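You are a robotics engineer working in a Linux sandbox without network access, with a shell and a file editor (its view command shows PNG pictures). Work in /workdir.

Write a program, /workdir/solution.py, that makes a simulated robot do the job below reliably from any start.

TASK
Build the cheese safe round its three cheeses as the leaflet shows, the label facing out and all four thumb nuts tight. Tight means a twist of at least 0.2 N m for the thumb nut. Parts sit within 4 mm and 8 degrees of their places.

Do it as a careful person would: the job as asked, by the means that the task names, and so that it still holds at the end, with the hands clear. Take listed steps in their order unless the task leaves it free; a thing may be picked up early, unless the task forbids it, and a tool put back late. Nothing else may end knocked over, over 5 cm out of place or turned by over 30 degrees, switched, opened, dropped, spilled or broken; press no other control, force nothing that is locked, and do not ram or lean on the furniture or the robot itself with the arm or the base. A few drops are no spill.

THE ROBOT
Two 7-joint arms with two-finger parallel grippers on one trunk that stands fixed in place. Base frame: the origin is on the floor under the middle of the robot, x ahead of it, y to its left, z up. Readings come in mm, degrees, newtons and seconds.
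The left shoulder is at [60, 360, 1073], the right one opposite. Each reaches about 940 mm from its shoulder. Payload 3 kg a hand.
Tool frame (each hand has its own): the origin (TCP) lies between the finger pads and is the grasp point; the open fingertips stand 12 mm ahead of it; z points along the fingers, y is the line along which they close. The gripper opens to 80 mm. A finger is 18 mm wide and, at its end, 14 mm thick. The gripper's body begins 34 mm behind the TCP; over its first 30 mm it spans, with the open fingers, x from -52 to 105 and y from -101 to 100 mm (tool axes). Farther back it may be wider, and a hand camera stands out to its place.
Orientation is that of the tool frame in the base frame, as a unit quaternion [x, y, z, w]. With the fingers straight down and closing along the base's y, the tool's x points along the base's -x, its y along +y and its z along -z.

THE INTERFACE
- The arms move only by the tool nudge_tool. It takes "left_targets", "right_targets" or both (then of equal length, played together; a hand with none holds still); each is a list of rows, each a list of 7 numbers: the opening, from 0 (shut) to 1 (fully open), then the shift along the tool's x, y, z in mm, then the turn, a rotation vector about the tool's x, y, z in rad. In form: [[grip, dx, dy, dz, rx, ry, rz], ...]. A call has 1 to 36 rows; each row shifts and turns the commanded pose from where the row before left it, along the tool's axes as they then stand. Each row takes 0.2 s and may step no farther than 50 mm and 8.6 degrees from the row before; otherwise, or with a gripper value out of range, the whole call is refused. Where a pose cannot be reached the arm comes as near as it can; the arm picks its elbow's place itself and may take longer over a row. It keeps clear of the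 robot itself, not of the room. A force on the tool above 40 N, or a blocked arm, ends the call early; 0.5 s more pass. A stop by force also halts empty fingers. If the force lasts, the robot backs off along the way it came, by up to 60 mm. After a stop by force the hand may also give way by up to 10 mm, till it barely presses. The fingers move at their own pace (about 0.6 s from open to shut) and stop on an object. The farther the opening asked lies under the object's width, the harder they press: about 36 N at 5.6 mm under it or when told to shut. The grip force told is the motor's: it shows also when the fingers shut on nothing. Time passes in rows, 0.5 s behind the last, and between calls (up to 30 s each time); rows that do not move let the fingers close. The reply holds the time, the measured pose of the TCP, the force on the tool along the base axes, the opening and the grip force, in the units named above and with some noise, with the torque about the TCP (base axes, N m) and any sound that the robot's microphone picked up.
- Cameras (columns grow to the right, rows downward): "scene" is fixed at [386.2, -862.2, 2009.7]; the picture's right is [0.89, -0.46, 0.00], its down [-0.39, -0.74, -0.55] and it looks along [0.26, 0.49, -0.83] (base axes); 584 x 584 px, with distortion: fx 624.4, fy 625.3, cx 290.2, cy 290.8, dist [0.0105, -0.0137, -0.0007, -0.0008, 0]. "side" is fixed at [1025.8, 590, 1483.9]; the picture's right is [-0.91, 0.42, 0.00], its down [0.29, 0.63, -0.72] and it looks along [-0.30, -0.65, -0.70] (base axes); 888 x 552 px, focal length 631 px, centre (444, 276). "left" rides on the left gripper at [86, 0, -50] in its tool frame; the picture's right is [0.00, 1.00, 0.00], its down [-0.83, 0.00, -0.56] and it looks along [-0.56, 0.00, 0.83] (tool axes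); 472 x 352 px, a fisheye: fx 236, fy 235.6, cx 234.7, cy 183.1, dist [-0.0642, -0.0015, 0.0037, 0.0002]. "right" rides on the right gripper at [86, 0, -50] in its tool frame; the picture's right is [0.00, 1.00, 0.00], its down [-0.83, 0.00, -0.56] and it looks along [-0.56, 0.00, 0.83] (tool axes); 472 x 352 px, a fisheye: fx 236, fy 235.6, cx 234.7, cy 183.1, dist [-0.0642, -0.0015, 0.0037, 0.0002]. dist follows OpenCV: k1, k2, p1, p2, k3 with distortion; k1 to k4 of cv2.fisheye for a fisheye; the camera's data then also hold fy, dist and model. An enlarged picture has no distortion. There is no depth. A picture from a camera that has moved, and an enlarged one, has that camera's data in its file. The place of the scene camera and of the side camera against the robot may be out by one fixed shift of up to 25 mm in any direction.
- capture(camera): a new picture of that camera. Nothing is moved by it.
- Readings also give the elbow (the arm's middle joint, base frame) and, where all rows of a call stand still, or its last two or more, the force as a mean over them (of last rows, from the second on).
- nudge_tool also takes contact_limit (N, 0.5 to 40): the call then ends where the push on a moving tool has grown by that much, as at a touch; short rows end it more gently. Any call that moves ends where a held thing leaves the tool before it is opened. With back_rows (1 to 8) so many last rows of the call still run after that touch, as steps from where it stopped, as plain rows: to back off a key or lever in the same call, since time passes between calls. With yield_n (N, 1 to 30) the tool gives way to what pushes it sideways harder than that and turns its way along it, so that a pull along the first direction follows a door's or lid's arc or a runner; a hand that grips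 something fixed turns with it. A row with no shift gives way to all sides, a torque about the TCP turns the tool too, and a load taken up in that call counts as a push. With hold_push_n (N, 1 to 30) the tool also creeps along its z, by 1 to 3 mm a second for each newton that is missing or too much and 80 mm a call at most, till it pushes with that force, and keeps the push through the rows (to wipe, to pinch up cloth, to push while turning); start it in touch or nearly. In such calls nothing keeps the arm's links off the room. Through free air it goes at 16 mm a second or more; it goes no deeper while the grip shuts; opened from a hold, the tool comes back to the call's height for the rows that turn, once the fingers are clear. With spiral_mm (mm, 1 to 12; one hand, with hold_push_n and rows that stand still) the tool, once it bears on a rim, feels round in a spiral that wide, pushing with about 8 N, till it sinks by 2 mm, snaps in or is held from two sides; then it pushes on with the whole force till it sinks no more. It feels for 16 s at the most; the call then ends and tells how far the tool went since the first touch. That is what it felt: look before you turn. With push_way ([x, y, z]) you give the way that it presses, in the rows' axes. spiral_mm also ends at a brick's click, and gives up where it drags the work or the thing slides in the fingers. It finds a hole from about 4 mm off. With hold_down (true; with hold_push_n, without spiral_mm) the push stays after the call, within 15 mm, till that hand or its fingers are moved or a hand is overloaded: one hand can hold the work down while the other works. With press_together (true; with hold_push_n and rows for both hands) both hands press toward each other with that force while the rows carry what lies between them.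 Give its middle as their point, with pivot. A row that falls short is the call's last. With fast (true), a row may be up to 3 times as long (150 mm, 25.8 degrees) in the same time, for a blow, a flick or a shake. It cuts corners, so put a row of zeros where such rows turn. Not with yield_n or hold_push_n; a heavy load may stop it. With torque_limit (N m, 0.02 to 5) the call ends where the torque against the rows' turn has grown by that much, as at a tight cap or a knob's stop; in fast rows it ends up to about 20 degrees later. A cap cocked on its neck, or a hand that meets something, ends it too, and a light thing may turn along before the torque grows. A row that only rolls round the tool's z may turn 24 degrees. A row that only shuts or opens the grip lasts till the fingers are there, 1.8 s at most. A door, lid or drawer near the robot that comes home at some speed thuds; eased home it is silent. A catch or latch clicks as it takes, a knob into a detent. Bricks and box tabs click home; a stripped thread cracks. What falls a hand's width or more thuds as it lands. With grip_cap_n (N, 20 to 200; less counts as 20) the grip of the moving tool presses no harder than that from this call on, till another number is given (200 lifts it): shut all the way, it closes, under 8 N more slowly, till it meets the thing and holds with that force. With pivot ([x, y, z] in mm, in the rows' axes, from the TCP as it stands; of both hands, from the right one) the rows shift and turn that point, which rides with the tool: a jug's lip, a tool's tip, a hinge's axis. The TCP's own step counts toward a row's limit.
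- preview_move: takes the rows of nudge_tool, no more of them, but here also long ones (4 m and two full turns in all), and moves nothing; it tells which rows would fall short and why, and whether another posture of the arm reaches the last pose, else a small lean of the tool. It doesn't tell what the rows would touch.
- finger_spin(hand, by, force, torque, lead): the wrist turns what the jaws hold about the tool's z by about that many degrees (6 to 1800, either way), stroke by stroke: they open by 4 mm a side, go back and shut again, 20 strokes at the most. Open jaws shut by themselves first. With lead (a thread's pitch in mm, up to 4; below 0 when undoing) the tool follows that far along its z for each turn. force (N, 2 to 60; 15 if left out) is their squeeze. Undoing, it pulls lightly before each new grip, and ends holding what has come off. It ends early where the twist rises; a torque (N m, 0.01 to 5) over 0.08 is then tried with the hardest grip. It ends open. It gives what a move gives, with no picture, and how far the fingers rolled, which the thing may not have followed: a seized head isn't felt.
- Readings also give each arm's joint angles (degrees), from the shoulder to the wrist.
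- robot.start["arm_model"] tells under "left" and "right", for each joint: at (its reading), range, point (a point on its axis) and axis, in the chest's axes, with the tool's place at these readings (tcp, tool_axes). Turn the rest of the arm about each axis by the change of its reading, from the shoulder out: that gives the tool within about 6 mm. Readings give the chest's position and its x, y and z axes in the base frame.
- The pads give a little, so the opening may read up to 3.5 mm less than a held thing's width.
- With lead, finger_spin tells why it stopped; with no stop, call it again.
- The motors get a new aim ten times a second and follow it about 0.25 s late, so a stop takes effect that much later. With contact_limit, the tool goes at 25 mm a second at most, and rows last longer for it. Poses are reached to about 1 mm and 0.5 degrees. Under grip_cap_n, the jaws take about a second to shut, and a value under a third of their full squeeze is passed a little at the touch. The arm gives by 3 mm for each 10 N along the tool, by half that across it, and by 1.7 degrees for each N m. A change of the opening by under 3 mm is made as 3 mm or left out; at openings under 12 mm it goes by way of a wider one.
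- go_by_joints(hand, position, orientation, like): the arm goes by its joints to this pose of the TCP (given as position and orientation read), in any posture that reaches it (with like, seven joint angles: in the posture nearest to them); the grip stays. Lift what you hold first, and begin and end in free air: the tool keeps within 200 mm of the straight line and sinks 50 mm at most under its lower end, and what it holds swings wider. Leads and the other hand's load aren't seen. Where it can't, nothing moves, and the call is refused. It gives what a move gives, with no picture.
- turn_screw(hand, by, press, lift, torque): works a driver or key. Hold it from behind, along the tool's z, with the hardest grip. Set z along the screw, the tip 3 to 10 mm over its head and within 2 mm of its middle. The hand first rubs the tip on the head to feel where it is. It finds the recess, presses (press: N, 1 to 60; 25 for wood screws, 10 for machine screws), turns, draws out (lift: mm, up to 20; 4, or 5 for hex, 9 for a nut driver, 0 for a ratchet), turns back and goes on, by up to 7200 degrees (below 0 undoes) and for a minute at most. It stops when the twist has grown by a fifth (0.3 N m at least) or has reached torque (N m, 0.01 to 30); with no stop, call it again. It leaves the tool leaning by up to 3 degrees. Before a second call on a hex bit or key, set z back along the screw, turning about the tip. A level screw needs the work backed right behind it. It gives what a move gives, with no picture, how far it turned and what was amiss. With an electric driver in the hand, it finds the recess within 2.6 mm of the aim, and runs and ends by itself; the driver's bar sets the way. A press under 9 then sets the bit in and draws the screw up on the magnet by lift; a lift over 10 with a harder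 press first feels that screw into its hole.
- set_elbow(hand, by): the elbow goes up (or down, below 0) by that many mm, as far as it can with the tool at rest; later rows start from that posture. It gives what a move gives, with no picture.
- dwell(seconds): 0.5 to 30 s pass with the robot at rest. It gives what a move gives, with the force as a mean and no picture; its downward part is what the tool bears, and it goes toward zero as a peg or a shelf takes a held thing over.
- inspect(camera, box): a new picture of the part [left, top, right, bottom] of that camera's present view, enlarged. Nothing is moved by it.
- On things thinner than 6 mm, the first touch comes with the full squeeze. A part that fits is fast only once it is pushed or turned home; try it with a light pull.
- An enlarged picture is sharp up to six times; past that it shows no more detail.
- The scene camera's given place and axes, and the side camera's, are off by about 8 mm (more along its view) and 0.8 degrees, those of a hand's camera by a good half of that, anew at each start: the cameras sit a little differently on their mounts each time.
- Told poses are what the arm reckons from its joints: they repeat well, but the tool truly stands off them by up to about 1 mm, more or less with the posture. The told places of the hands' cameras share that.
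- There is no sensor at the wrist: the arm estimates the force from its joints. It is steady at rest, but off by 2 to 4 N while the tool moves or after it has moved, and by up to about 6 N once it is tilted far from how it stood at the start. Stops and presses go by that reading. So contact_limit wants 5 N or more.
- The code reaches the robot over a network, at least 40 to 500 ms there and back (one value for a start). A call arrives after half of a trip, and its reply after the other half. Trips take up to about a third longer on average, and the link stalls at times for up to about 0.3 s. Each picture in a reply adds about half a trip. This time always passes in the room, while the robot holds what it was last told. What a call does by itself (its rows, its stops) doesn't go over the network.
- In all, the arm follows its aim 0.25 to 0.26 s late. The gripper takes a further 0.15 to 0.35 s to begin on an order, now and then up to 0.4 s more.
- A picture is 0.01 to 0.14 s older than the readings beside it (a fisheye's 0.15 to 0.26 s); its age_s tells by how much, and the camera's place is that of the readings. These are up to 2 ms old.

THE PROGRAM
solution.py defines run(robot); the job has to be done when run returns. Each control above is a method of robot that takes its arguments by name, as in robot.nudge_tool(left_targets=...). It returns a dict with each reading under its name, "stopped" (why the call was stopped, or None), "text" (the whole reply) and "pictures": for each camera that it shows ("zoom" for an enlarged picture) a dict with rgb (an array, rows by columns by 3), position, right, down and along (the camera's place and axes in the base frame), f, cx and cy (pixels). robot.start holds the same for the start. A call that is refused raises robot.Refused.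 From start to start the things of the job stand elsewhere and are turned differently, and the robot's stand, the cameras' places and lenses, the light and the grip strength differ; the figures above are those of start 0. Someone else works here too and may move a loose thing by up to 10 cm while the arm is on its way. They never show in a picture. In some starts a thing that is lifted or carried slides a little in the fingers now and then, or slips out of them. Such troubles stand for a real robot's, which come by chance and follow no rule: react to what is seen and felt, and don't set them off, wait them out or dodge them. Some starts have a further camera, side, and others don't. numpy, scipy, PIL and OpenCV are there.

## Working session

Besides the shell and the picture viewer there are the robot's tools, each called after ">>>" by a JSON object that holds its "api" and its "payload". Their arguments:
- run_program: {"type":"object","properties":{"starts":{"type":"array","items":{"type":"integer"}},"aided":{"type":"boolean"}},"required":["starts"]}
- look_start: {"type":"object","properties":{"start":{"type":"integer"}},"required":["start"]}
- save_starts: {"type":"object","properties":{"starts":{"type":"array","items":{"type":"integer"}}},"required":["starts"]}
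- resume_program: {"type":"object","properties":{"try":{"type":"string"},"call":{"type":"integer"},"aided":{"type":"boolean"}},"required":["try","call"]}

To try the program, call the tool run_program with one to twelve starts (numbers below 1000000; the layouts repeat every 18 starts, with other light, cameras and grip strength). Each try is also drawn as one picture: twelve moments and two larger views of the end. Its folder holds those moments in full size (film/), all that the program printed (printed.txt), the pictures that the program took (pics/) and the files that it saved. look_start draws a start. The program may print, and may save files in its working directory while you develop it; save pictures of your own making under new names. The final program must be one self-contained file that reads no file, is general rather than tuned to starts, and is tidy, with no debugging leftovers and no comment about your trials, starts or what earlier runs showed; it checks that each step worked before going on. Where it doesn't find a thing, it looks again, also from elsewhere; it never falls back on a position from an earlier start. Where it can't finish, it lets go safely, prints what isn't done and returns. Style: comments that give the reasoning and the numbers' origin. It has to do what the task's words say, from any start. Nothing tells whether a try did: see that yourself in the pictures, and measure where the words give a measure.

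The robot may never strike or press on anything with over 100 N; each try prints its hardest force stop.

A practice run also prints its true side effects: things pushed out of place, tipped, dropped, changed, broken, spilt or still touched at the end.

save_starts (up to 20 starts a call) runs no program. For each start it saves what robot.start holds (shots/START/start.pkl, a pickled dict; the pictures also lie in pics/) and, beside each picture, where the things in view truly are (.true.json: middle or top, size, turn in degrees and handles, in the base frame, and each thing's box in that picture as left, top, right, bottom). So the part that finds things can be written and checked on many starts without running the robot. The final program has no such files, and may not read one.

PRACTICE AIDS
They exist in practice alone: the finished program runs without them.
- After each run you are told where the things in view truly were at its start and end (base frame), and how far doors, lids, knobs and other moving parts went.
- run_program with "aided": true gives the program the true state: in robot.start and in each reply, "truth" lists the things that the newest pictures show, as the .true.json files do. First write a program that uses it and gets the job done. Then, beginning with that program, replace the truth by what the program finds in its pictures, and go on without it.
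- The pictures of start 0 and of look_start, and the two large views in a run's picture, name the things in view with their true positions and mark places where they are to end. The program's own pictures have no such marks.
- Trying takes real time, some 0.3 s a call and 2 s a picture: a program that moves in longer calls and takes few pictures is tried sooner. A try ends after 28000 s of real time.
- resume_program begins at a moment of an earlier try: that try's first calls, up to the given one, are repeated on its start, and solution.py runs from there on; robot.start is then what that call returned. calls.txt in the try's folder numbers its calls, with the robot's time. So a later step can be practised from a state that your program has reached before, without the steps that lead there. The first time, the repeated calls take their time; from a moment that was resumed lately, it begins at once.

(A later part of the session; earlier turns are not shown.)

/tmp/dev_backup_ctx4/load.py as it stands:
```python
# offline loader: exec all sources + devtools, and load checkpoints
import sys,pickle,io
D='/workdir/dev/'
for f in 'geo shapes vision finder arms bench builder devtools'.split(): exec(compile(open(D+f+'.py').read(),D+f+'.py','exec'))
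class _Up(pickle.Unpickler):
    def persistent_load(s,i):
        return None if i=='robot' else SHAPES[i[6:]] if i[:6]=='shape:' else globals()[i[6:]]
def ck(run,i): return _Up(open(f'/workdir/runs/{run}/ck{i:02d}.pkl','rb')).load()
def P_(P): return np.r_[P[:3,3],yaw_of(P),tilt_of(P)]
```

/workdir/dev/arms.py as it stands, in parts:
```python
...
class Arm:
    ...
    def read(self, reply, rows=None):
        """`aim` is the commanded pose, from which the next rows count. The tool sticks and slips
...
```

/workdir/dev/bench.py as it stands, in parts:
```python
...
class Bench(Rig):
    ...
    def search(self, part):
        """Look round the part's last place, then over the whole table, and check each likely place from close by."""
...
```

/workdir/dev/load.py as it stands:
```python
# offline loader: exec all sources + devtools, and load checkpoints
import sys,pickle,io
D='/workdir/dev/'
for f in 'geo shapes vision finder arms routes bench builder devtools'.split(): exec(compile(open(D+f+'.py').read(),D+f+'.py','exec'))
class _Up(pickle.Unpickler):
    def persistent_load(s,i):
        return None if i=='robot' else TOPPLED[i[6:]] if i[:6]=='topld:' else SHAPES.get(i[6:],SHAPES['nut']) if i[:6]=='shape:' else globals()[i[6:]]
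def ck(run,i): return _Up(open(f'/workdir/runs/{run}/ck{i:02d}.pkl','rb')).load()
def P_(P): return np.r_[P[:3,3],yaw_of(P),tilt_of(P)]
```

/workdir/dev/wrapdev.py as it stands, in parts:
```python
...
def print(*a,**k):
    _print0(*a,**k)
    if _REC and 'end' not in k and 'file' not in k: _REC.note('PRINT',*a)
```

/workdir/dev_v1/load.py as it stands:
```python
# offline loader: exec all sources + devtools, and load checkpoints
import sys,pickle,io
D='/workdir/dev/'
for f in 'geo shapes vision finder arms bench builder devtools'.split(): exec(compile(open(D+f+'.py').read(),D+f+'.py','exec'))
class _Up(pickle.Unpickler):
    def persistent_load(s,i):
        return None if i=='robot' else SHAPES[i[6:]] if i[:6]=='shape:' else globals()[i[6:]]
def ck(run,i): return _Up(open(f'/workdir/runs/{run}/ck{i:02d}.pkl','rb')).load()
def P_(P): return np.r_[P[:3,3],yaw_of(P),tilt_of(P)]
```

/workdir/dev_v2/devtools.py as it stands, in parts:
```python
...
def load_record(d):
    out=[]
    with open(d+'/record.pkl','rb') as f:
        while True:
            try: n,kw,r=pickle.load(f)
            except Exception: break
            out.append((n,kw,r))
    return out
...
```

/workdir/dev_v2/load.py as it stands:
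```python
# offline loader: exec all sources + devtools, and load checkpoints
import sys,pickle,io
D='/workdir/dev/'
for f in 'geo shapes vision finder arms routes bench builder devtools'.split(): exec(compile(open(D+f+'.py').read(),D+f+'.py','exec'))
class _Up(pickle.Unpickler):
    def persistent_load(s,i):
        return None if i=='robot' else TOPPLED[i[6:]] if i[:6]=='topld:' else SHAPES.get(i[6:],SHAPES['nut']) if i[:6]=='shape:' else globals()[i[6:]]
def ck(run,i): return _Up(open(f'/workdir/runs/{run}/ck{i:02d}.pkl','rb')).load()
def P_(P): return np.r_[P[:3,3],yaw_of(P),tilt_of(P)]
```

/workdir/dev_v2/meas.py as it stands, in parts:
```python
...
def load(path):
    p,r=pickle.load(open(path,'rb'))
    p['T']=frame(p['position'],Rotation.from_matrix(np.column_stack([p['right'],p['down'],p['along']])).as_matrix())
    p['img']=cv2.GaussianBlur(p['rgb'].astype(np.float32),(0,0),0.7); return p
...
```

```bash
cd /workdir; cat > /tmp/j8.py <<'E'
exec(open('/workdir/dev/load.py').read())
np.set_printoptions(suppress=True,precision=0,linewidth=200)
import glob
for d in sorted(glob.glob('/workdir/runs/01[78]_start*')):
    rec=load_record(d); last=None; n=0
    for i,(nm,kw,r) in enumerate(rec):
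        if nm=='go_by_joints':
            h=kw['hand']; print(d[-2:],i,h[0],np.array(last[h+'_joint angles']),'like',kw['like'][:3],'->',np.array(r[h+'_joint angles']) if isinstance(r,dict) else r, '%.1f'%(r['clock']-last['clock']) if isinstance(r,dict) else '')
        if isinstance(r,dict) and 'left_position' in r: last=r
    if d.endswith('48'):
        for i in range(250,275):
            if isinstance(rec[i][2],dict) and 'left_position' in rec[i][2]: print(i,rec[i][0],np.array(rec[i][2]['left_joint angles']))
E
python3 /tmp/j8.py | cut -c1-200 | tail -90; cat dev/rec.py
```

```text
30 1097 r [-46.  13.  30. 111.  -8.  58. -12.] like [-15, 12, 0] -> [-18.   9.   0. 108.  -0.  62. -17.] 2.1
30 1268 r [-48.  13.  32. 111.  -8.  58. -12.] like [-15, 12, 0] -> [-18.   9.  -0. 108.   0.  62. -18.] 2.1
30 1382 r [-46.  13.  30. 112.  -8.  57. -12.] like [-15, 12, 0] -> [-17.   9.  -0. 109.   0.  62. -18.] 2.2
30 1470 r [ -19.   44.   47.   59.  -31.   88. -135.] like [-15, 12, 0] -> [ 46.  61. -52.  40.  -9. 113. -74.] 4.0
30 1481 r [ 35.  20. -57. 111.  19.  59. -30.] like [-15, 12, 0] -> [-16.   9.  -2. 108.   0.  63. -18.] 2.8
30 1601 r [-47.  13.  31. 112.  -8.  57. -12.] like [-15, 12, 0] -> [-18.   9.   0. 109.   0.  62. -18.] 2.2
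30 1688 r [ -18.   44.   46.   59.  -30.   88. -135.] like [-15, 12, 0] -> [ 45.  60. -49.  40. -11. 112. -74.] 3.9
30 1699 r [ 35.  19. -56. 111.  19.  59. -30.] like [-15, 12, 0] -> [-17.   9.  -1. 109.   0.  62. -18.] 2.8
30 1880 r [-54.  14.  38. 112. -10.  58. -11.] like [-15, 12, 0] -> [-16.   9.  -1. 108.   0.  62. -18.] 2.4
30 1946 r [-45.  13.  29. 112.  -7.  57. -12.] like [-15, 12, 0] -> [-18.   9.   0. 109.  -0.  62. -17.] 2.1
30 1948 l [ -2.  10. -10. 114.   2.  56. -13.] like [80, 47, -90] -> [ 61.  44. -89. 107.  45.  77. -40.] 3.4
30 2045 l [ 59.  64. -95. 108.  64.  86. -49.] like [-15, 12, 0] -> [-11.   8.   0. 110.  -0.  62. -11.] 4.1
31 225 r [-59.  16.  44. 111. -13.  59.  -9.] like [-15, 12, 0] -> [-17.   9.  -1. 109.   0.  62. -18.] 2.2
31 227 l [-22.  10.  11. 113.  -2.  57.  -9.] like [80, 47, -90] -> [ 61.  44. -89. 107.  46.  77. -40.] 3.7
31 290 l [ 59.  66. -96. 108.  66.  87. -50.] like [80, 47, -90] -> [ 61.  44. -88. 107.  46.  77. -40.] 1.5
31 369 l [ 58.  71. -98. 108.  70.  92. -51.] like [80, 47, -90] -> [ 61.  44. -88. 107.  45.  77. -40.] 1.6
31 412 r [-50.  13.  35. 112.  -9.  57. -11.] like [-15, 12, 0] -> [-17.   9.  -1. 108.   0.  62. -18.] 2.0
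31 576 l [ 59.  67. -96. 108.  66.  88. -50.] like [-15, 12, 0] -> [-11.   8.   0. 110.  -0.  62. -10.] 3.8
32 142 r [  -6.   44.   39.   55.  -26.   88. -137.] like [-15, 12, 0] -> [ 15.  51. -29.  44.  62. 113.  63.] 5.5
32 170 r [ 44.  27. -69. 111.  29.  62. -36.] like [-15, 12, 0] -> [-16.   9.  -1. 108.   0.  62. -18.] 2.7
32 525 r [ 22.  16. -43. 111.  13.  58. -26.] like [-15, 12, 0] -> [-17.   9.  -1. 109.   0.  62. -18.] 2.0
33 201 r [ 14.  13. -34. 112.   9.  58. -24.] like [-15, 12, 0] -> [-16.   9.  -2. 108.   0.  62. -18.] 2.0
33 358 r [-47.  13.  31. 111.  -8.  57. -13.] like [-15, 12, 0] -> [-17.   9.  -0. 109.   0.  62. -18.] 1.9
34 213 l [  6.  11. -18. 113.   4.  57. -13.] like [80, 47, -90] -> [ 61.  44. -89. 107.  46.  76. -40.] 3.1
34 280 r [-86.  69.  96. 106. -68.  90.  21.] like [-15, 12, 0] -> [-19.   9.   1. 108.  -0.  62. -17.] 4.1
34 290 r [-87.  59.  92. 107. -60.  82.  19.] like [-15, 12, 0] -> [-18.   9.   0. 108.  -0.  63. -18.] 3.8
34 298 r [-86.  60.  92. 107. -61.  84.  20.] like [-15, 12, 0] -> [-17.   9.  -0. 109.   0.  62. -18.] 3.9
34 308 r [-87.  63.  94. 107. -64.  86.  20.] like [-15, 12, 0] -> [-18.   9.   0. 108.   0.  63. -18.] 3.9
34 316 r [-87.  52.  88. 109. -54.  78.  17.] like [-15, 12, 0] -> [-18.   9.   1. 108.  -0.  63. -17.] 3.7
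34 324 r [-87.  52.  88. 108. -54.  78.  17.] like [-15, 12, 0] -> [-17.   9.  -1. 109.   0.  62. -18.] 3.8
35 178 l [-13.  10.   2. 113.  -0.  57. -11.] like [80, 47, -90] -> [ 61.  44. -88. 107.  46.  77. -40.] 3.5
37 233 r [-47.  13.  31. 112.  -8.  58. -12.] like [-15, 12, 0] -> [-17.   9.  -0. 108.   0.  63. -17.] 1.9
38 223 l [ -6.  10.  -5. 113.   1.  56. -11.] like [80, 47, -90] -> [ 61.  44. -88. 107.  45.  77. -40.] 3.2
39 221 r [-45.  13.  29. 112.  -7.  58. -13.] like [-15, 12, 0] -> [-17.   9.  -0. 108.  -0.  63. -18.] 2.0
39 223 l [-14.  10.   4. 114.  -1.  57. -10.] like [80, 47, -90] -> [ 61.  44. -88. 107.  45.  77. -40.] 3.7
39 279 l [ 58.  72. -99. 107.  70.  93. -51.] like [-15, 12, 0] -> [-11.   8.   0. 110.  -0.  62. -11.] 3.9
39 371 l [-34.  11.  24. 113.  -5.  57.  -7.] like [-81, 35, 83] -> [-81.  32.  82. 108. -34.  70.  12.] 2.7
39 381 l [ -58.   -2.  112.  134. -108.   71.   48.] like [-15, 12, 0] -> it found no way there; nothing moved 
40 294 l [ -0.  10. -11. 114.   2.  56. -12.] like [80, 47, -90] -> [ 61.  44. -88. 107.  45.  77. -40.] 3.1
41 321 l [-23.  10.  12. 114.  -2.  56.  -9.] like [80, 47, -90] -> [ 60.  44. -88. 107.  45.  77. -40.] 3.8
41 362 l [ 58.  70. -98. 108.  69.  92. -51.] like [80, 47, -90] -> [ 61.  44. -88. 107.  45.  77. -40.] 1.7
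41 402 r [-62.  16.  47. 112. -14.  58.  -8.] like [-15, 12, 0] -> [-17.   9.  -0. 108.   0.  62. -18.] 2.5
41 467 l [ 60.  55. -90. 109.  56.  79. -46.] like [-15, 12, 0] -> [-11.   8.   0. 110.   0.  62. -11.] 3.5
41 481 l [ -1.  10. -10. 113.   2.  57. -12.] like [-81, 35, 83] -> [-81.  32.  82. 109. -34.  70.  12.] 3.6
41 522 l [-72.  23.  67. 112. -24.  60.   6.] like [80, 47, -90] -> [ 61.  44. -88. 107.  45.  77. -40.] 5.4
41 602 r [-53.  14.  38. 112. -10.  57. -11.] like [-15, 12, 0] -> [-18.   9.   0. 108.   0.  62. -18.] 2.1
41 709 r [-54.  14.  39. 112. -11.  57. -10.] like [-15, 12, 0] -> [-16.   9.  -1. 108.   0.  63. -18.] 2.1
41 744 l [-78.  31.  76. 112. -33.  64.  12.] like [-15, 12, 0] -> [-13.   8.   2. 110.  -0.  62. -10.] 3.0
41 752 l [-26.  10.  16. 114.  -4.  57.  -8.] like [-81, 35, 83] -> [-81.  32.  81. 108. -34.  70.  12.] 2.8
41 762 l [ -62.   17.  114.  143. -117.   85.   44.] like [-15, 12, 0] -> it found no way there; nothing moved 
42 342 l [ -0.  10. -11. 113.   2.  57. -13.] like [80, 47, -90] -> [ 61.  44. -88. 107.  45.  77. -40.] 3.0
42 429 l [ 59.  65. -95. 108.  65.  87. -50.] like [-15, 12, 0] -> [-10.   8.  -1. 110.   0.  62. -11.] 3.6
42 478 l [-31.  11.  21. 114.  -4.  56.  -7.] like [-15, 12, 0] -> [-12.   8.   2. 110.  -0.  62. -10.] 1.6
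42 486 l [-26.  10.  16. 114.  -3.  56.  -8.] like [-81, 35, 83] -> [-81.  32.  82. 108. -34.  70.  12.] 2.6
42 496 l [-64. -36. 113. 113. -60.  76.  33.] like [-15, 12, 0] -> it found no way there; nothing moved 
43 210 l [-13.  10.   2. 114.  -1.  56. -10.] like [80, 47, -90] -> [ 61.  44. -88. 107.  45.  77. -40.] 3.5
43 277 r [-55.  14.  40. 112. -11.  58. -10.] like [-15, 12, 0] -> [-16.   9.  -1. 108.   0.  62. -18.] 2.1
45 258 r [ 39.  22. -62. 111.  23.  60. -33.] like [-15, 12, 0] -> [-16.   9.  -2. 108.   0.  62. -18.] 2.6
45 450 r [ 31.  18. -52. 111.  17.  59. -29.] like [-15, 12, 0] -> [-16.   9.  -2. 109.   0.  62. -17.] 2.3
46 232 r [-46.  13.  30. 112.  -7.  57. -12.] like [-15, 12, 0] -> [-17.   9.  -1. 109.   0.  62. -17.] 1.9
47 62 r [-86.  53.  88. 107. -54.  78.  16.] like [-15, 12, 0] -> [-17.   9.  -0. 109.   0.  62. -17.] 4.3
47 284 r [ 32.  18. -53. 111.  16.  59. -28.] like [-15, 12, 0] -> [-16.   9.  -1. 109.   0.  62. -18.] 2.3
47 411 l [ -3.  10.  -8. 113.   2.  56. -12.] like [80, 47, -90] -> [ 61.  44. -88. 107.  45.  77. -40.] 3.1
47 418 l [ 60.  44. -84. 110.  47.  72. -41.] like [-15, 12, 0] -> [-12.   8.   1. 110.   0.  62. -11.] 3.2
47 474 l [-10.  10.  -1. 113.   0.  57. -11.] like [80, 47, -90] -> [ 61.  44. -88. 107.  45.  77. -40.] 3.3
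48 187 r [-45.  13.  29. 111.  -7.  58. -12.] like [-15, 12, 0] -> [-17.   9.  -1. 109.  -0.  62. -17.] 1.7
48 251 r [-43.  13.  27. 111.  -7.  58. -13.] like [-15, 12, 0] -> [-17.   9.  -1. 108.   0.  63. -18.] 1.7
48 253 l [ -3.  10.  -8. 114.   1.  56. -12.] like [80, 47, -90] -> it found no way there; nothing moved 
48 294 l [-74.  26.  70. 112. -28.  62.   8.] like [80, 47, -90] -> [ 60.  44. -88. 107.  46.  77. -40.] 5.6
48 365 r [-48.  14.  32. 111.  -8.  58. -12.] like [-15, 12, 0] -> [-17.   9.  -0. 108.  -0.  62. -17.] 1.8
48 440 l [  58.   75. -100.  107.   72.   95.  -52.] like [80, 47, -90] -> [ 61.  44. -88. 107.  45.  76. -40.] 1.8
48 484 r [-53.  14.  38. 112. -10.  58. -11.] like [-15, 12, 0] -> [-17.   9.   0. 109.  -0.  62. -17.] 1.9
250 nudge_tool [ -3.  10.  -8. 114.   1.  56. -12.]
251 go_by_joints [ -3.  10.  -8. 114.   1.  56. -12.]
252 nudge_tool [ -3.  10.  -8. 114.   1.  56. -12.]
255 nudge_tool [ 54.  35. -41. 132.  -7. -22.  36.]
257 nudge_tool [ 53.  38. -41. 129.  -6. -20.  37.]
258 nudge_tool [ 47.  42. -36. 123.  -7. -20.  38.]
259 nudge_tool [ 47.  42. -36. 123.  -7. -20.  38.]
260 nudge_tool [ 48.  37. -38. 125.  -8. -17.  37.]
262 nudge_tool [-30.  79.  71.  96. -45.  34. -50.]
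263 nudge_tool [-29.  80.  70.  95. -45.  33. -52.]
264 nudge_tool [-29.  80.  70.  95. -45.  33. -52.]
266 nudge_tool [-29.  80.  70.  95. -45.  33. -52.]
268 nudge_tool [-29.  80.  70.  95. -45.  33. -52.]
269 nudge_tool [-29.  80.  70.  95. -45.  33. -52.]
270 nudge_tool [-29.  80.  70.  95. -45.  33. -52.]
271 nudge_tool [-29.  80.  70.  95. -45.  33. -52.]
272 nudge_tool [-35.  78.  73.  99. -45.  36. -52.]
274 nudge_tool [-74.  26.  70. 112. -28.  62.   8.]


# ---------------------------------------------------------------- dev wrapper
import pickle as _pickle, time as _time, traceback as _traceback
class Recorder:
    def __init__(s, robot):
        s._r=robot; s.start=robot.start; s.Refused=robot.Refused; s.n=0; s.clock=robot.start.get('clock',0)
        s.f=open('record.pkl','wb'); s.log=open('log.txt','w'); s._dump('start',{},robot.start)
    def _dump(s,name,kw,r):
        if isinstance(r,dict):
            r=dict(r); r['pictures']={c:{**{k:v for k,v in p.items() if k!='rgb'},'png':cv2.imencode('.png',p['rgb'])[1]} for c,p in r.get('pictures',{}).items()}
        _pickle.dump((name,kw,r),s.f); s.f.flush()
    def note(s,*a):
        print(f'[{s.n} {s.clock:.0f}]',*a,file=s.log); s.log.flush()
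    def __getattr__(s,name):
        def call(**kw):
            try: r=getattr(s._r,name)(**kw)
            except s.Refused as e:
                s.n+=1; s._dump(name,kw,str(e)); s.note('REFUSED',name,e); raise
            s.n+=1; s.clock=r.get('clock',s.clock); s._dump(name,kw,r); s.last=r
            if r.get('stopped'): s.note('stopped',name,r['stopped'][:110])
            return r
        return call
```

```bash
cd /workdir; cat > /tmp/sl.py <<'E'
import glob,re,sys
for d in sorted(sum((glob.glob(f'/workdir/runs/{r}_start*') for r in sys.argv[1:]),[])):
    L=open(d+'/log.txt').read().split('\n'); step=''
    for i,l in enumerate(L):
        if '=====' in l: step=l.split('=====')[1].strip()
        if 'PRINT Starting' in l and ('left the tool;' in l or 'has left the fingers' in l):
            p=[x for x in L[max(0,i-4):i] if ' play ' in x][-1]; hand='l' if 'left hand' in l else 'r'
            m=re.search(r' '+hand+r'\d+ \[([^\]]*)\]',p) or re.search(r' l\d+ \[([^\]]*)\]',p)
            st=[round(float(v)) for v in m.group(1).split()]
            nxt=[]
            for x in L[i+1:]:
                if 'make_out close' in x: nxt.append(x)
                elif nxt and ' fit ' in x or 'EXC' in x or '=====' in x or 'PRINT' in x or 'contact_limit' in x and nxt: break
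            b=max(nxt,key=lambda x:float(re.search(r'sup (\S+)',x).group(1)),default='')
            print(d[-11:].replace('_start',':'),step,hand,st,'CL' if 'contact' in p else '','->',re.sub(r'\.\d+| +(?= )','',re.sub(r'.*close |up.*','',b.replace('sup 0.','s'))))
E
python3 /tmp/sl.py 014 016 017 018
```

```text
014:18 6 ashed cheese r [642, -269, 931, 271, 0, 0]  -> 
014:18 9 post 2 l [763, 158, 1008, 44, 0, 0]  -> 
014:19 19 nut 3 r [602, -342, 942, 243, 0, 0]  -> 
014:20 1 clear the roof out of the way r [784, -480, 812, 250, 0, 0]  -> 
014:20 17 nut 1 r [594, 101, 906, 270, 0, 0]  -> 
014:20 17 nut 1 r [642, -134, 959, 267, 0, 0]  -> 
016:18 5 goat cheese r [702, -303, 877, 271, 0, 0]  -> goat cheese s
016:18 5 goat cheese r [698, -276, 860, 181, 0, 0]  -> goat cheese s99 middle [ 699 -263 755] yaw 2 tilt 0 
016:18 7 washed cheese r [704, -266, 823, 270, 0, 0]  -> washed cheese s
016:18 8 post 1 r [738, -121, 886, 264, 0, 0]  -> post s96 middle [741 -67 804] yaw 78 tilt 0 
016:18 9 post 2 r [660, 100, 884, 210, 0, 0]  -> post s98 middle [660 99 804] yaw 30 tilt 0 
016:18 10 post 3 r [740, -218, 890, 107, 0, 0]  -> post s96 middle [ 739 -192 805] yaw 42 tilt 0 
016:18 13 short panel l [669, 193, 879, 190, -35, 1]  -> short panel s68 middle [702 148 743] yaw 1 tilt 90 
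016:18 14 short panel r [657, -302, 939, 185, 0, 0]  -> short panel s59 middle [ 744 -427 821] yaw 90 tilt 0 
016:20 3 rack r [713, -430, 781, 177, 0, 0]  -> rack s91 middle [ 679 -391 754] yaw 88 tilt 0 
016:20 11 post 4 r [807, -239, 959, 355, 0, 0]  -> post s94 middle [ 800 -232 804] yaw -96 tilt 0 
016:20 18 nut 2 r [691, -44, 771, 262, 0, 0]  -> nut s94 middle [644 -4 749] yaw -14 tilt 0 
016:25 5 goat cheese r [717, -244, 786, 264, 0, 0]  -> goat cheese s96 middle [ 711 -197 755] yaw -2 tilt 0 
017:29 11 post 4 l [659, 266, 883, 113, 0, 0]  -> post s98 middle [610 263 752] yaw 137 tilt 90 
017:30 7 washed cheese r [701, -274, 856, 268, 0, 0]  -> washed cheese s
017:30 7 washed cheese r [740, -237, 781, 270, 55, 0]  -> washed cheese s
017:30 12 long panel r [763, -253, 885, 270, 0, 0]  -> long panel s68 middle [ 802 -148 743] yaw 90 tilt 90 
017:31 11 post 4 l [751, -11, 883, 120, 0, 0]  -> post s92 middle [736 1 804] yaw 127 tilt 0 
017:31 12 long panel r [788, -494, 966, 269, 0, 0]  -> long panel s75 middle [ 790 -481 801] yaw 90 tilt 0 
017:32 1 clear the roof out of the way r [789, -546, 787, 266, 0, 0]  -> roof s97 middle [ 797 -489 756] yaw 87 tilt 0 
017:32 7 washed cheese r [732, -179, 779, 269, 0, 0]  -> washed cheese s99 middle [ 725 -144 758] yaw -1 tilt 180 
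017:32 8 post 1 r [754, -275, 1042, 176, 0, 0]  -> post s87 middle [ 815 -343 752] yaw 16 tilt 90 
017:32 11 post 4 r [727, -256, 779, 234, 5, 0]  -> post s92 middle [ 739 -210 752] yaw 124 tilt 90 
017:32 11 post 4 r [768, -250, 885, 300, 0, 0]  -> post s92 middle [ 768 -250 804] yaw 30 tilt 0 
017:34 8 post 1 r [668, 111, 885, 252, 0, 0]  -> post s91 middle [664 108 804] yaw -108 tilt 0 
017:34 8 post 1 r [666, 110, 886, 252, 0, 0]  -> post s86 middle [665 109 804] yaw -108 tilt 0 
018:40 6 ashed cheese r [652, -264, 874, 267, 0, 0]  -> ashed cheese s72 middle [ 653 -253 771] yaw 0 tilt 0 
018:40 8 post 1 r [669, 81, 885, 289, 0, 0]  -> post s95 middle [669 82 804 ] yaw -70 tilt 0 
018:40 10 post 3 r [742, -213, 887, 140, 0, 0]  -> post s97 middle [ 741 -187 804] yaw 65 tilt 0 
018:41 1 clear the roof out of the way r [845, -412, 798, 276, 0, 0]  -> roof s
018:41 10 post 3 r [738, 274, 885, 101, 0, 0]  -> post s99 middle [737 274 804] yaw 12 tilt 0 
018:41 11 post 4 l [661, 285, 882, 120, 0, 0]  -> post s97 middle [641 304 752] yaw 119 tilt 90 
018:42 1 clear the roof out of the way r [782, -548, 786, 268, 0, 0]  -> roof s91 middle [ 790 -490 757] yaw 88 tilt 0 
018:42 1 clear the roof out of the way r [744, -628, 786, 233, 0, 0]  -> roof s92 middle [ 758 -611 757] yaw 66 tilt 0 
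018:42 11 post 4 l [675, 142, 884, 104, 1, 0]  -> post s95 middle [676 176 804] yaw 2 tilt 0 
018:42 11 post 4 r [741, -166, 886, 194, 0, 0]  -> post s92 middle [ 743 -142 804] yaw -54 tilt 0 
018:42 12 long panel l [729, -46, 775, 90, 0, 0]  -> nut s98 middle [736 10 749] yaw 3 tilt 0 
018:45 3 rack r [635, -521, 781, 182, 0, 0]  -> rack s96 middle [ 643 -439 754] yaw 91 tilt 0 
018:45 8 post 1 r [743, -553, 932, 90, 0, 0] CL -> post s50 middle [ 669 -569 773] yaw 90 tilt 90 
018:45 8 post 1 r [783, -232, 1038, 180, 0, 0]  -> post s96 middle [ 881 -219 752] yaw 84 tilt 90 
018:45 8 post 1 r [820, -214, 865, 180, -21, 0]  -> post s96 middle [ 863 -216 752] yaw 85 tilt 90 
018:46 17 nut 1 r [671, -26, 770, 255, 0, 0]  -> nut s95 middle [671 -26 749] yaw -5 tilt 0 
018:48 14 short panel r [683, -310, 1011, 174, 0, 0]  -> short panel s53 middle [ 713 -304 805] yaw -1 tilt 3 
```

```bash
cd /workdir; wc -l dev/*.py; cat dev/finder.py
```

```text
   202 dev/arms.py
   417 dev/bench.py
    27 dev/bik.py
    16 dev/build.py
   876 dev/builder.py
    51 dev/devtools.py
    30 dev/e1.py
    42 dev/e2.py
    15 dev/e3.py
    28 dev/e4.py
    20 dev/e5.py
    43 dev/e6.py
    20 dev/e7.py
    33 dev/e8.py
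     9 dev/ed.py
    27 dev/f1.py
    14 dev/f2.py
   146 dev/fake.py
   267 dev/finder.py
    89 dev/geo.py
    22 dev/ik.py
    56 dev/lib0.py
     9 dev/load.py
     9 dev/m1.py
    23 dev/m2.py
    33 dev/m3.py
    17 dev/m4.py
    17 dev/m5.py
    65 dev/meas.py
    13 dev/mont.py
     7 dev/pics.py
    23 dev/rec.py
   153 dev/routes.py
    24 dev/rs.py
   277 dev/shapes.py
     6 dev/t1.py
    12 dev/t2.py
     6 dev/t3.py
    18 dev/t4.py
    19 dev/t5.py
    17 dev/t6.py
    12 dev/t7.py
    26 dev/v1.py
    31 dev/v2.py
    39 dev/v3.py
    25 dev/v4.py
    13 dev/v5.py
   400 dev/vision.py
   105 dev/wrapdev.py
     6 dev/x1.py
    52 dev/x2.py
    17 dev/x3.py
   139 dev/x4.py
   139 dev/x4t.py
    55 dev/x5.py
    56 dev/x5g.py
  4313 total


# ----------------------------------------------------------------------------
# Finding parts whose places are not known
# ----------------------------------------------------------------------------

# Tone and its spread for each material, measured against the table's tone in
# the same camera, which cancels that camera's colour cast and brightness.
COLOURS = {
    "table": ((0.0, 0.0, 0.0), (0.07, 0.07, 0.9)),
    "wood": ((0.35, -0.19, -0.03), (0.07, 0.1, 0.4)),
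    "pale wood": ((0.27, -0.07, 0.36), (0.08, 0.09, 0.4)),
    "cream": ((0.14, 0.11, 0.47), (0.08, 0.08, 0.35)),
    "blue": ((-0.15, 0.31, 0.0), (0.13, 0.15, 0.5)),
    "brass": ((0.32, -0.85, 0.0), (0.2, 0.4, 0.9)),
    "white": ((0.12, 0.19, 0.62), (0.09, 0.1, 0.3)),
    "grey": ((0.11, 0.21, -0.05), (0.07, 0.08, 0.3)),
    "orange": ((0.45, -0.36, 0.26), (0.09, 0.11, 0.3)),
    "dark": ((0.11, 0.24, -0.6), (0.08, 0.1, 0.35)),
}


def tone(rgb):
    """Red against green, blue against green, and green, as logarithms."""
    red, green, blue = np.moveaxis(np.log(rgb + 4), -1, 0)
    return np.stack([red - green, blue - green, green], -1)


def learn_table_tone(view):
    """The table's tone is the commonest one where the table lies in the picture."""
    seen = apply(inverse(view.eye()), lattice((*TABLE_AREA[0], TABLE), (*TABLE_AREA[1], TABLE), 12))
    tones = tone(view.colours(to_pixels(view.lens, seen[view.shows(seen)])[None])[0])
    alike = np.linalg.norm(tones[:, None, :2] - tones[None, ::10, :2], axis=2) < 0.04
    view.camera.table_tone = np.median(tones[alike[:, alike.sum(0).argmax()]], 0)


def likeness(view, rgb, colour):
    middle, width = COLOURS[colour]
    # In a bright picture the colour's red may lie beyond what the sensor can show.
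    red, blue, green = view.camera.table_tone + middle
    expected = tone(np.minimum(np.exp(green + np.array([red, 0, blue])) - 4, 245))
    return np.exp(-0.5 * (((tone(rgb) - expected) / width) ** 2).sum(-1))


class Overhead:
    """All views laid onto one level plane. What lies in that plane agrees
    between them; what lies above or below it smears."""

    def __init__(self, views, height, low, high, pitch, colour):
        xs, ys = np.arange(low[0], high[0], pitch), np.arange(low[1], high[1], pitch)
        self.grid = np.stack(np.meshgrid(xs, ys, height, indexing="ij"), -1)[:, :, 0]
        size = self.grid.shape[:2]
        total, self.colour, self.edges = np.full(size, 1e-9), np.zeros(size), np.zeros((8, *size))
        for view in views:
            seen = apply(inverse(view.eye()), self.grid.reshape(-1, 3))
            pixels = to_pixels(view.lens, seen).reshape(*size, 2)
            distance = np.linalg.norm(seen, axis=1).reshape(size)
            # Near and steep views count most.
            weight = view.usable(pixels) * (seen[:, 2].reshape(size) > 5) * (view.eye()[2, 3] - height) / distance ** 4
            weight *= view.lens["f"] * 1e6
            if weight.max() <= 0:
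                continue
            rgb = view.colours(pixels)
            shades = cv2.GaussianBlur(np.log(rgb + 15), (0, 0), 0.7)
            by_x, by_y = np.gradient(shades, axis=(0, 1))
            for k, angle in enumerate(np.arange(8) * np.pi / 8):
                across = np.linalg.norm(by_x * np.cos(angle) + by_y * np.sin(angle), axis=2)
                along = np.linalg.norm(by_y * np.cos(angle) - by_x * np.sin(angle), axis=2)
                strength = np.maximum(across - along, 0)
                self.edges[k] += weight * cv2.dilate(strength / (strength + 0.06), np.ones((2, 2)))
            self.colour += weight * np.sqrt(likeness(view, rgb, colour))
            total += weight
        self.colour, self.edges = (self.colour / total) ** 2, self.edges / total


def top_face(shape, attitude):
    """Height, inner points, rim points and rim headings of the face that a part shows from above."""
    height = shape.top + attitude[2, 3] if tilt_of(attitude) < 1 else apply(attitude, shape.hull)[:, 2].max()
    if shape.is_round:
        headings = np.arange(24) * np.pi / 12
        rim = shape.high[0] * np.column_stack([np.cos(headings), np.sin(headings)])
        return height, np.vstack([0.7 * rim, 0.35 * rim[::2]]), rim, headings
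    points, directions = shape.seen_from(1000 * attitude[2, :3])
    points, directions = apply(attitude, points), directions @ attitude[:3, :3].T
    inner = apply(attitude, skin_of(grown(shape.boxes, -2.0), spacing=4.0))
    inner = inner[np.abs(inner[:, 2] + 2 - height) < 0.5, :2]
    inner = inner[np.linalg.norm(inner, axis=1) >= shape.bore]
    level = np.flatnonzero((np.abs(points[:, 2] - height) < 0.5) & (np.abs(directions[:, 2]) < 0.1))
    level = level[::1 + len(level) // 120]
    headings = np.arctan2(directions[level, 1], directions[level, 0]) + np.pi / 2
    return height, inner[np.linspace(0, len(inner) - 1, 41).astype(int)], points[level, :2], headings


def candidates(views, shape, low, high, count, attitude=np.eye(4)):
    """Likely poses within an area, with their scores, best first: the part's colour inside
    its top face, edges along that face's rim, and other colours round it and in its bore."""
    height, inner, rim, headings = top_face(shape, attitude)
    half = np.abs(rim).max(0)
    radius, pitch = np.linalg.norm(half), 3.0 if half.min() > 30 else 2.0
    ring = along_edges(rectangle(*(half + 7), 0), half.sum() / 8)[0][:, :2]
    border = int((radius + 12) / pitch) + 1
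    plane = Overhead(views, TABLE + height, np.subtract(low, border * pitch), np.add(high, border * pitch),
                     pitch, shape.colour)
    width = plane.colour.shape[1]
    colour, edges = plane.colour.ravel(), plane.edges.reshape(8, -1)
    core = 2 * int(half.min() / pitch) + 1
    cells = np.argwhere(cv2.blur(plane.colour, (core, core))[border:-border, border:-border] > 0.15) + border
    cells = cells @ (width, 1)
    yaws = [0.0] if shape.is_round else np.arange(0, shape.period, min(np.degrees(2 * pitch / radius), 10))
    hollow = 1 - colour[cells] if shape.bore else 1.0

    def at(points, yaw, among):
        return among[:, None] + np.rint(points @ turn("z", yaw)[:2, :2].T / pitch).astype(int) @ (width, 1)

    scores = np.zeros((len(yaws), len(cells)))
    for row, yaw in zip(scores, yaws):
        filled = hollow * colour[at(inner, yaw, cells)].mean(1) * (1 - 0.8 * colour[at(ring, yaw, cells)].mean(1))
        best = np.argsort(-filled)[:1500]
        bins = np.rint((headings + np.radians(yaw)) * 8 / np.pi).astype(int) % 8
        row[best] = filled[best] * edges[bins, at(rim, yaw, cells[best])].mean(1) ** 2
    found, places = [], plane.grid.reshape(-1, 3)[cells, :2]
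    while len(found) < count and scores.size and scores.max() > 0.003:
        row, column = np.unravel_index(scores.argmax(), scores.shape)
        pose = placed(*places[column], TABLE, yaws[row])
        found.append((pose @ attitude, scores[row, column]))
        scores[:, (np.abs((places - places[column]) @ pose[:2, :2]) < 0.8 * half + 8).all(1)] = 0
    return found


def nearest_turn(pose, yaw, period):
    """The same placing of a part that repeats every `period` degrees, turned as near to `yaw` as it can be."""
    return pose @ turn("z", period * round(wrap(yaw - yaw_of(pose)) / period))


def sighting(view, part):
    """The edges of a board in the view of a camera that may sit far off its told place."""
    best, best_support = None, 0.72
    # A camera that sits higher or lower sees the board smaller or larger.
    for lift in (0, -6, 6, -12, 12, -18, 18):
        for pose, _ in candidates([view], part.shape, part.place[:2] - 50, part.place[:2] + 50, 1, shift(z=lift)):
            seen = Part(part.kind, nearest_turn(pose, yaw_of(part.pose), 180))
            found = fit([view], {seen: UNBOUND}, reach=6, widths=FROM_AFAR)[seen]
            if found > best_support:
                best, best_support = traces_of([view], [seen], [], 0.6)[0], found
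                best.part = part
        if best_support > 0.86:
            break
    return best


def calibrate(traces):
    """Find how the cameras sit on the hands from sightings of the base and the
    roof. Returns the sightings that agree with each other."""
    traces = list(traces)
    while traces:
        priors = {t.part: (t.part.pose, STANDING) for t in traces}
        for window in (300, 30, 3):
            for trace in traces:
                trace.window = window
            solve(traces, priors, calibrate=True)
        worst = max(traces, key=lambda t: np.linalg.norm(t.view.error[:3, 3]))
        if np.linalg.norm(worst.view.error[:3, 3]) < 1.0:    # the arm itself errs by up to 1 mm
            break
        traces.remove(worst)
    return traces


def best_views(part, views, count=3):
    """The views that show the part largest."""
    def size(view):
        seen = apply(view.seen_pose(part), part.shape.skin[::5])
        return (view.shows(seen) * view.lens["f"] ** 0.5 / np.linalg.norm(seen, axis=1) ** 2).sum()
    return sorted(views, key=size)[-count:]


def overlaps(part, others):
    """Does it take up room that others have? The box round a turned body has empty corners, 0.3 radii deep;
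    the lie of a part that has toppled or is propped up is known to about 4 mm."""
    shape = part.shape
    depth = 1 + 0.3 * shape.high[0] if shape.is_round else 4.0 if tilt_of(part.pose) > 3 else 2.5
    for other in others:
        for points, inset in (other.shape.skin, 0), (other.shape.core, 3):
            points = apply(inverse(part.pose) @ other.pose, points)
            if other.kind != "stand" and nearest_box(points, shape.bulk, 1.0) < inset - depth:
                return True
    return False


def ground_at(place, others):
    """The height of the highest flat thing at a place."""
    heights = [TABLE]
    for other in others:
        spot = apply(inverse(other.pose), place)[:2]
        heights += [other.place[2] + (STAND_FLOOR if other.kind == "stand" else high[2])
                    for low, high in other.shape.boxes if ((low[:2] < spot) & (spot < high[:2])).all()]
    return max(heights)


def make_out(guess, views, others):
    """Fit a part in each way in which it may rest about there: level, or propped up by something. Returns
    the best fit and its support. A loose fit finds edges more easily, so it has to be better by a margin."""
    shape, yaw, ground = guess.shape, yaw_of(guess.pose), ground_at(guess.middle, others)
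    if shape.is_round:
        level = [np.eye(4), turn("x", 180)]
        propped = [np.eye(4)] + [turn("z", heading) @ turn("x", 100) for heading in range(0, 360, 30)]
    else:
        # A post's grooves and a short panel's length are easily mistaken by a quarter turn.
        quarters = 4 if shape.bore else 2 if guess.has_fallen and guess.kind == "short panel" else 1
        level = [turn("z", 90 * quarter) @ turn("x", 90 * guess.has_fallen) for quarter in range(quarters)]
        propped = [turn(axis, degrees) @ lie for lie in level[:2] for axis in "xy" for degrees in (-20, -8, 8, 20)]
    # Over the base, a part may also have dropped into its seat or be caught on the rods.
    seats = TABLE + np.array([FLOOR, EAVES, ROD_TOP - 6, ROD_TOP]) if max(ground, guess.place[2]) > TABLE + 15 else []
    if guess.kind in PANELS and not guess.has_fallen:   # it can't stand on anything high
        ground, seats = min(ground, TABLE + DECK), []
    fits = []
    for attitudes, heights, sigma, margin in ((level, {TABLE, ground, *seats}, STANDING, 0),
                                              (propped, {TABLE, ground}, PROPPED, 0.08)):
        for attitude, height in product(attitudes, heights):
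            part = Part(guess.kind, placed(*guess.middle[:2], height, yaw) @ shape.resting(attitude), shape=shape)
            support = fit(views, {part: sigma}, others, 8 if shape.is_round else 14, FROM_AFAR)[part]
            if apply(part.pose, shape.hull)[:, 2].min() > TABLE - 6 and not overlaps(part, others):
                fits.append((part, support - margin))
    return max(fits, key=lambda found: found[1], default=(guess, 0.0))


def likely_places(part, views, area, others):
    """Where a missing part may be, standing or toppled, likeliest first."""
    kind = part.kind
    ways = [(SHAPES[kind], np.eye(4))]
    if kind in TOPPLED:
        ways.append((TOPPLED[kind], TOPPLED[kind].resting(turn("x", 90))))
    heights = {0, 16, 16 * min(round((part.place[2] - TABLE) / 16), 10)}    # no higher than the rods
    found = [(Part(kind, pose, shape=shape), score) for (shape, attitude), height in product(ways, heights)
             for pose, score in candidates(views, shape, *area, 7, raised(attitude, height))]
    if not part.has_fallen:     # right below, in its slot or seat, it hardly stands out
        found.append((Part(kind, placed(*part.place, yaw_of(part.pose))), 0.2))
    tried = [other for other in others if other.kind == kind]
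    for guess, _ in sorted(found, key=lambda pair: -pair[1])[:24]:
        if not any(np.linalg.norm((guess.middle - other.middle)[:2]) < 10 and guess.has_fallen == other.has_fallen
                   for other in tried):
            tried.append(guess)
            guess, support = make_out(guess, best_views(guess, views), others)
            if support > 0.4:
                yield guess


def bluntness(views, panel):
    """A panel's two lower corners are cut off by 3 mm: right in them, the colour isn't that of the wood farther in."""
    changes = []
    for view, end in product(views, (-1, 1)):
        pose = view.seen_pose(panel)
        face = 3 * np.sign(inverse(pose)[1, 3])
        pair = apply(pose, [(end * (panel.shape.high[0] - inward), face, inward) for inward in (0.8, 4)])
        if view.shows(pair).all():
            corner, wood = np.log(view.colours(to_pixels(view.lens, pair)[None])[0] + 15)
            changes.append(np.linalg.norm(corner - wood))
    return np.mean(changes or [0.5])


def oriented(found, last, views):
    """The outline doesn't tell a part's front, so it counts as having turned as little as can be
    since its last pose. A panel that lies has its foot at the blunter corners."""
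    pose = found.pose
    if isinstance(found.shape, FlatPanel):
        ends = pose, pose @ shift(z=PANEL_HEIGHT) @ turn("y", 180)
        return max(ends, key=lambda end: bluntness(views, Part(found.kind, end)))
    return pose if found.shape is TOPPLED["post"] else nearest_turn(pose, yaw_of(last), found.shape.period)
```

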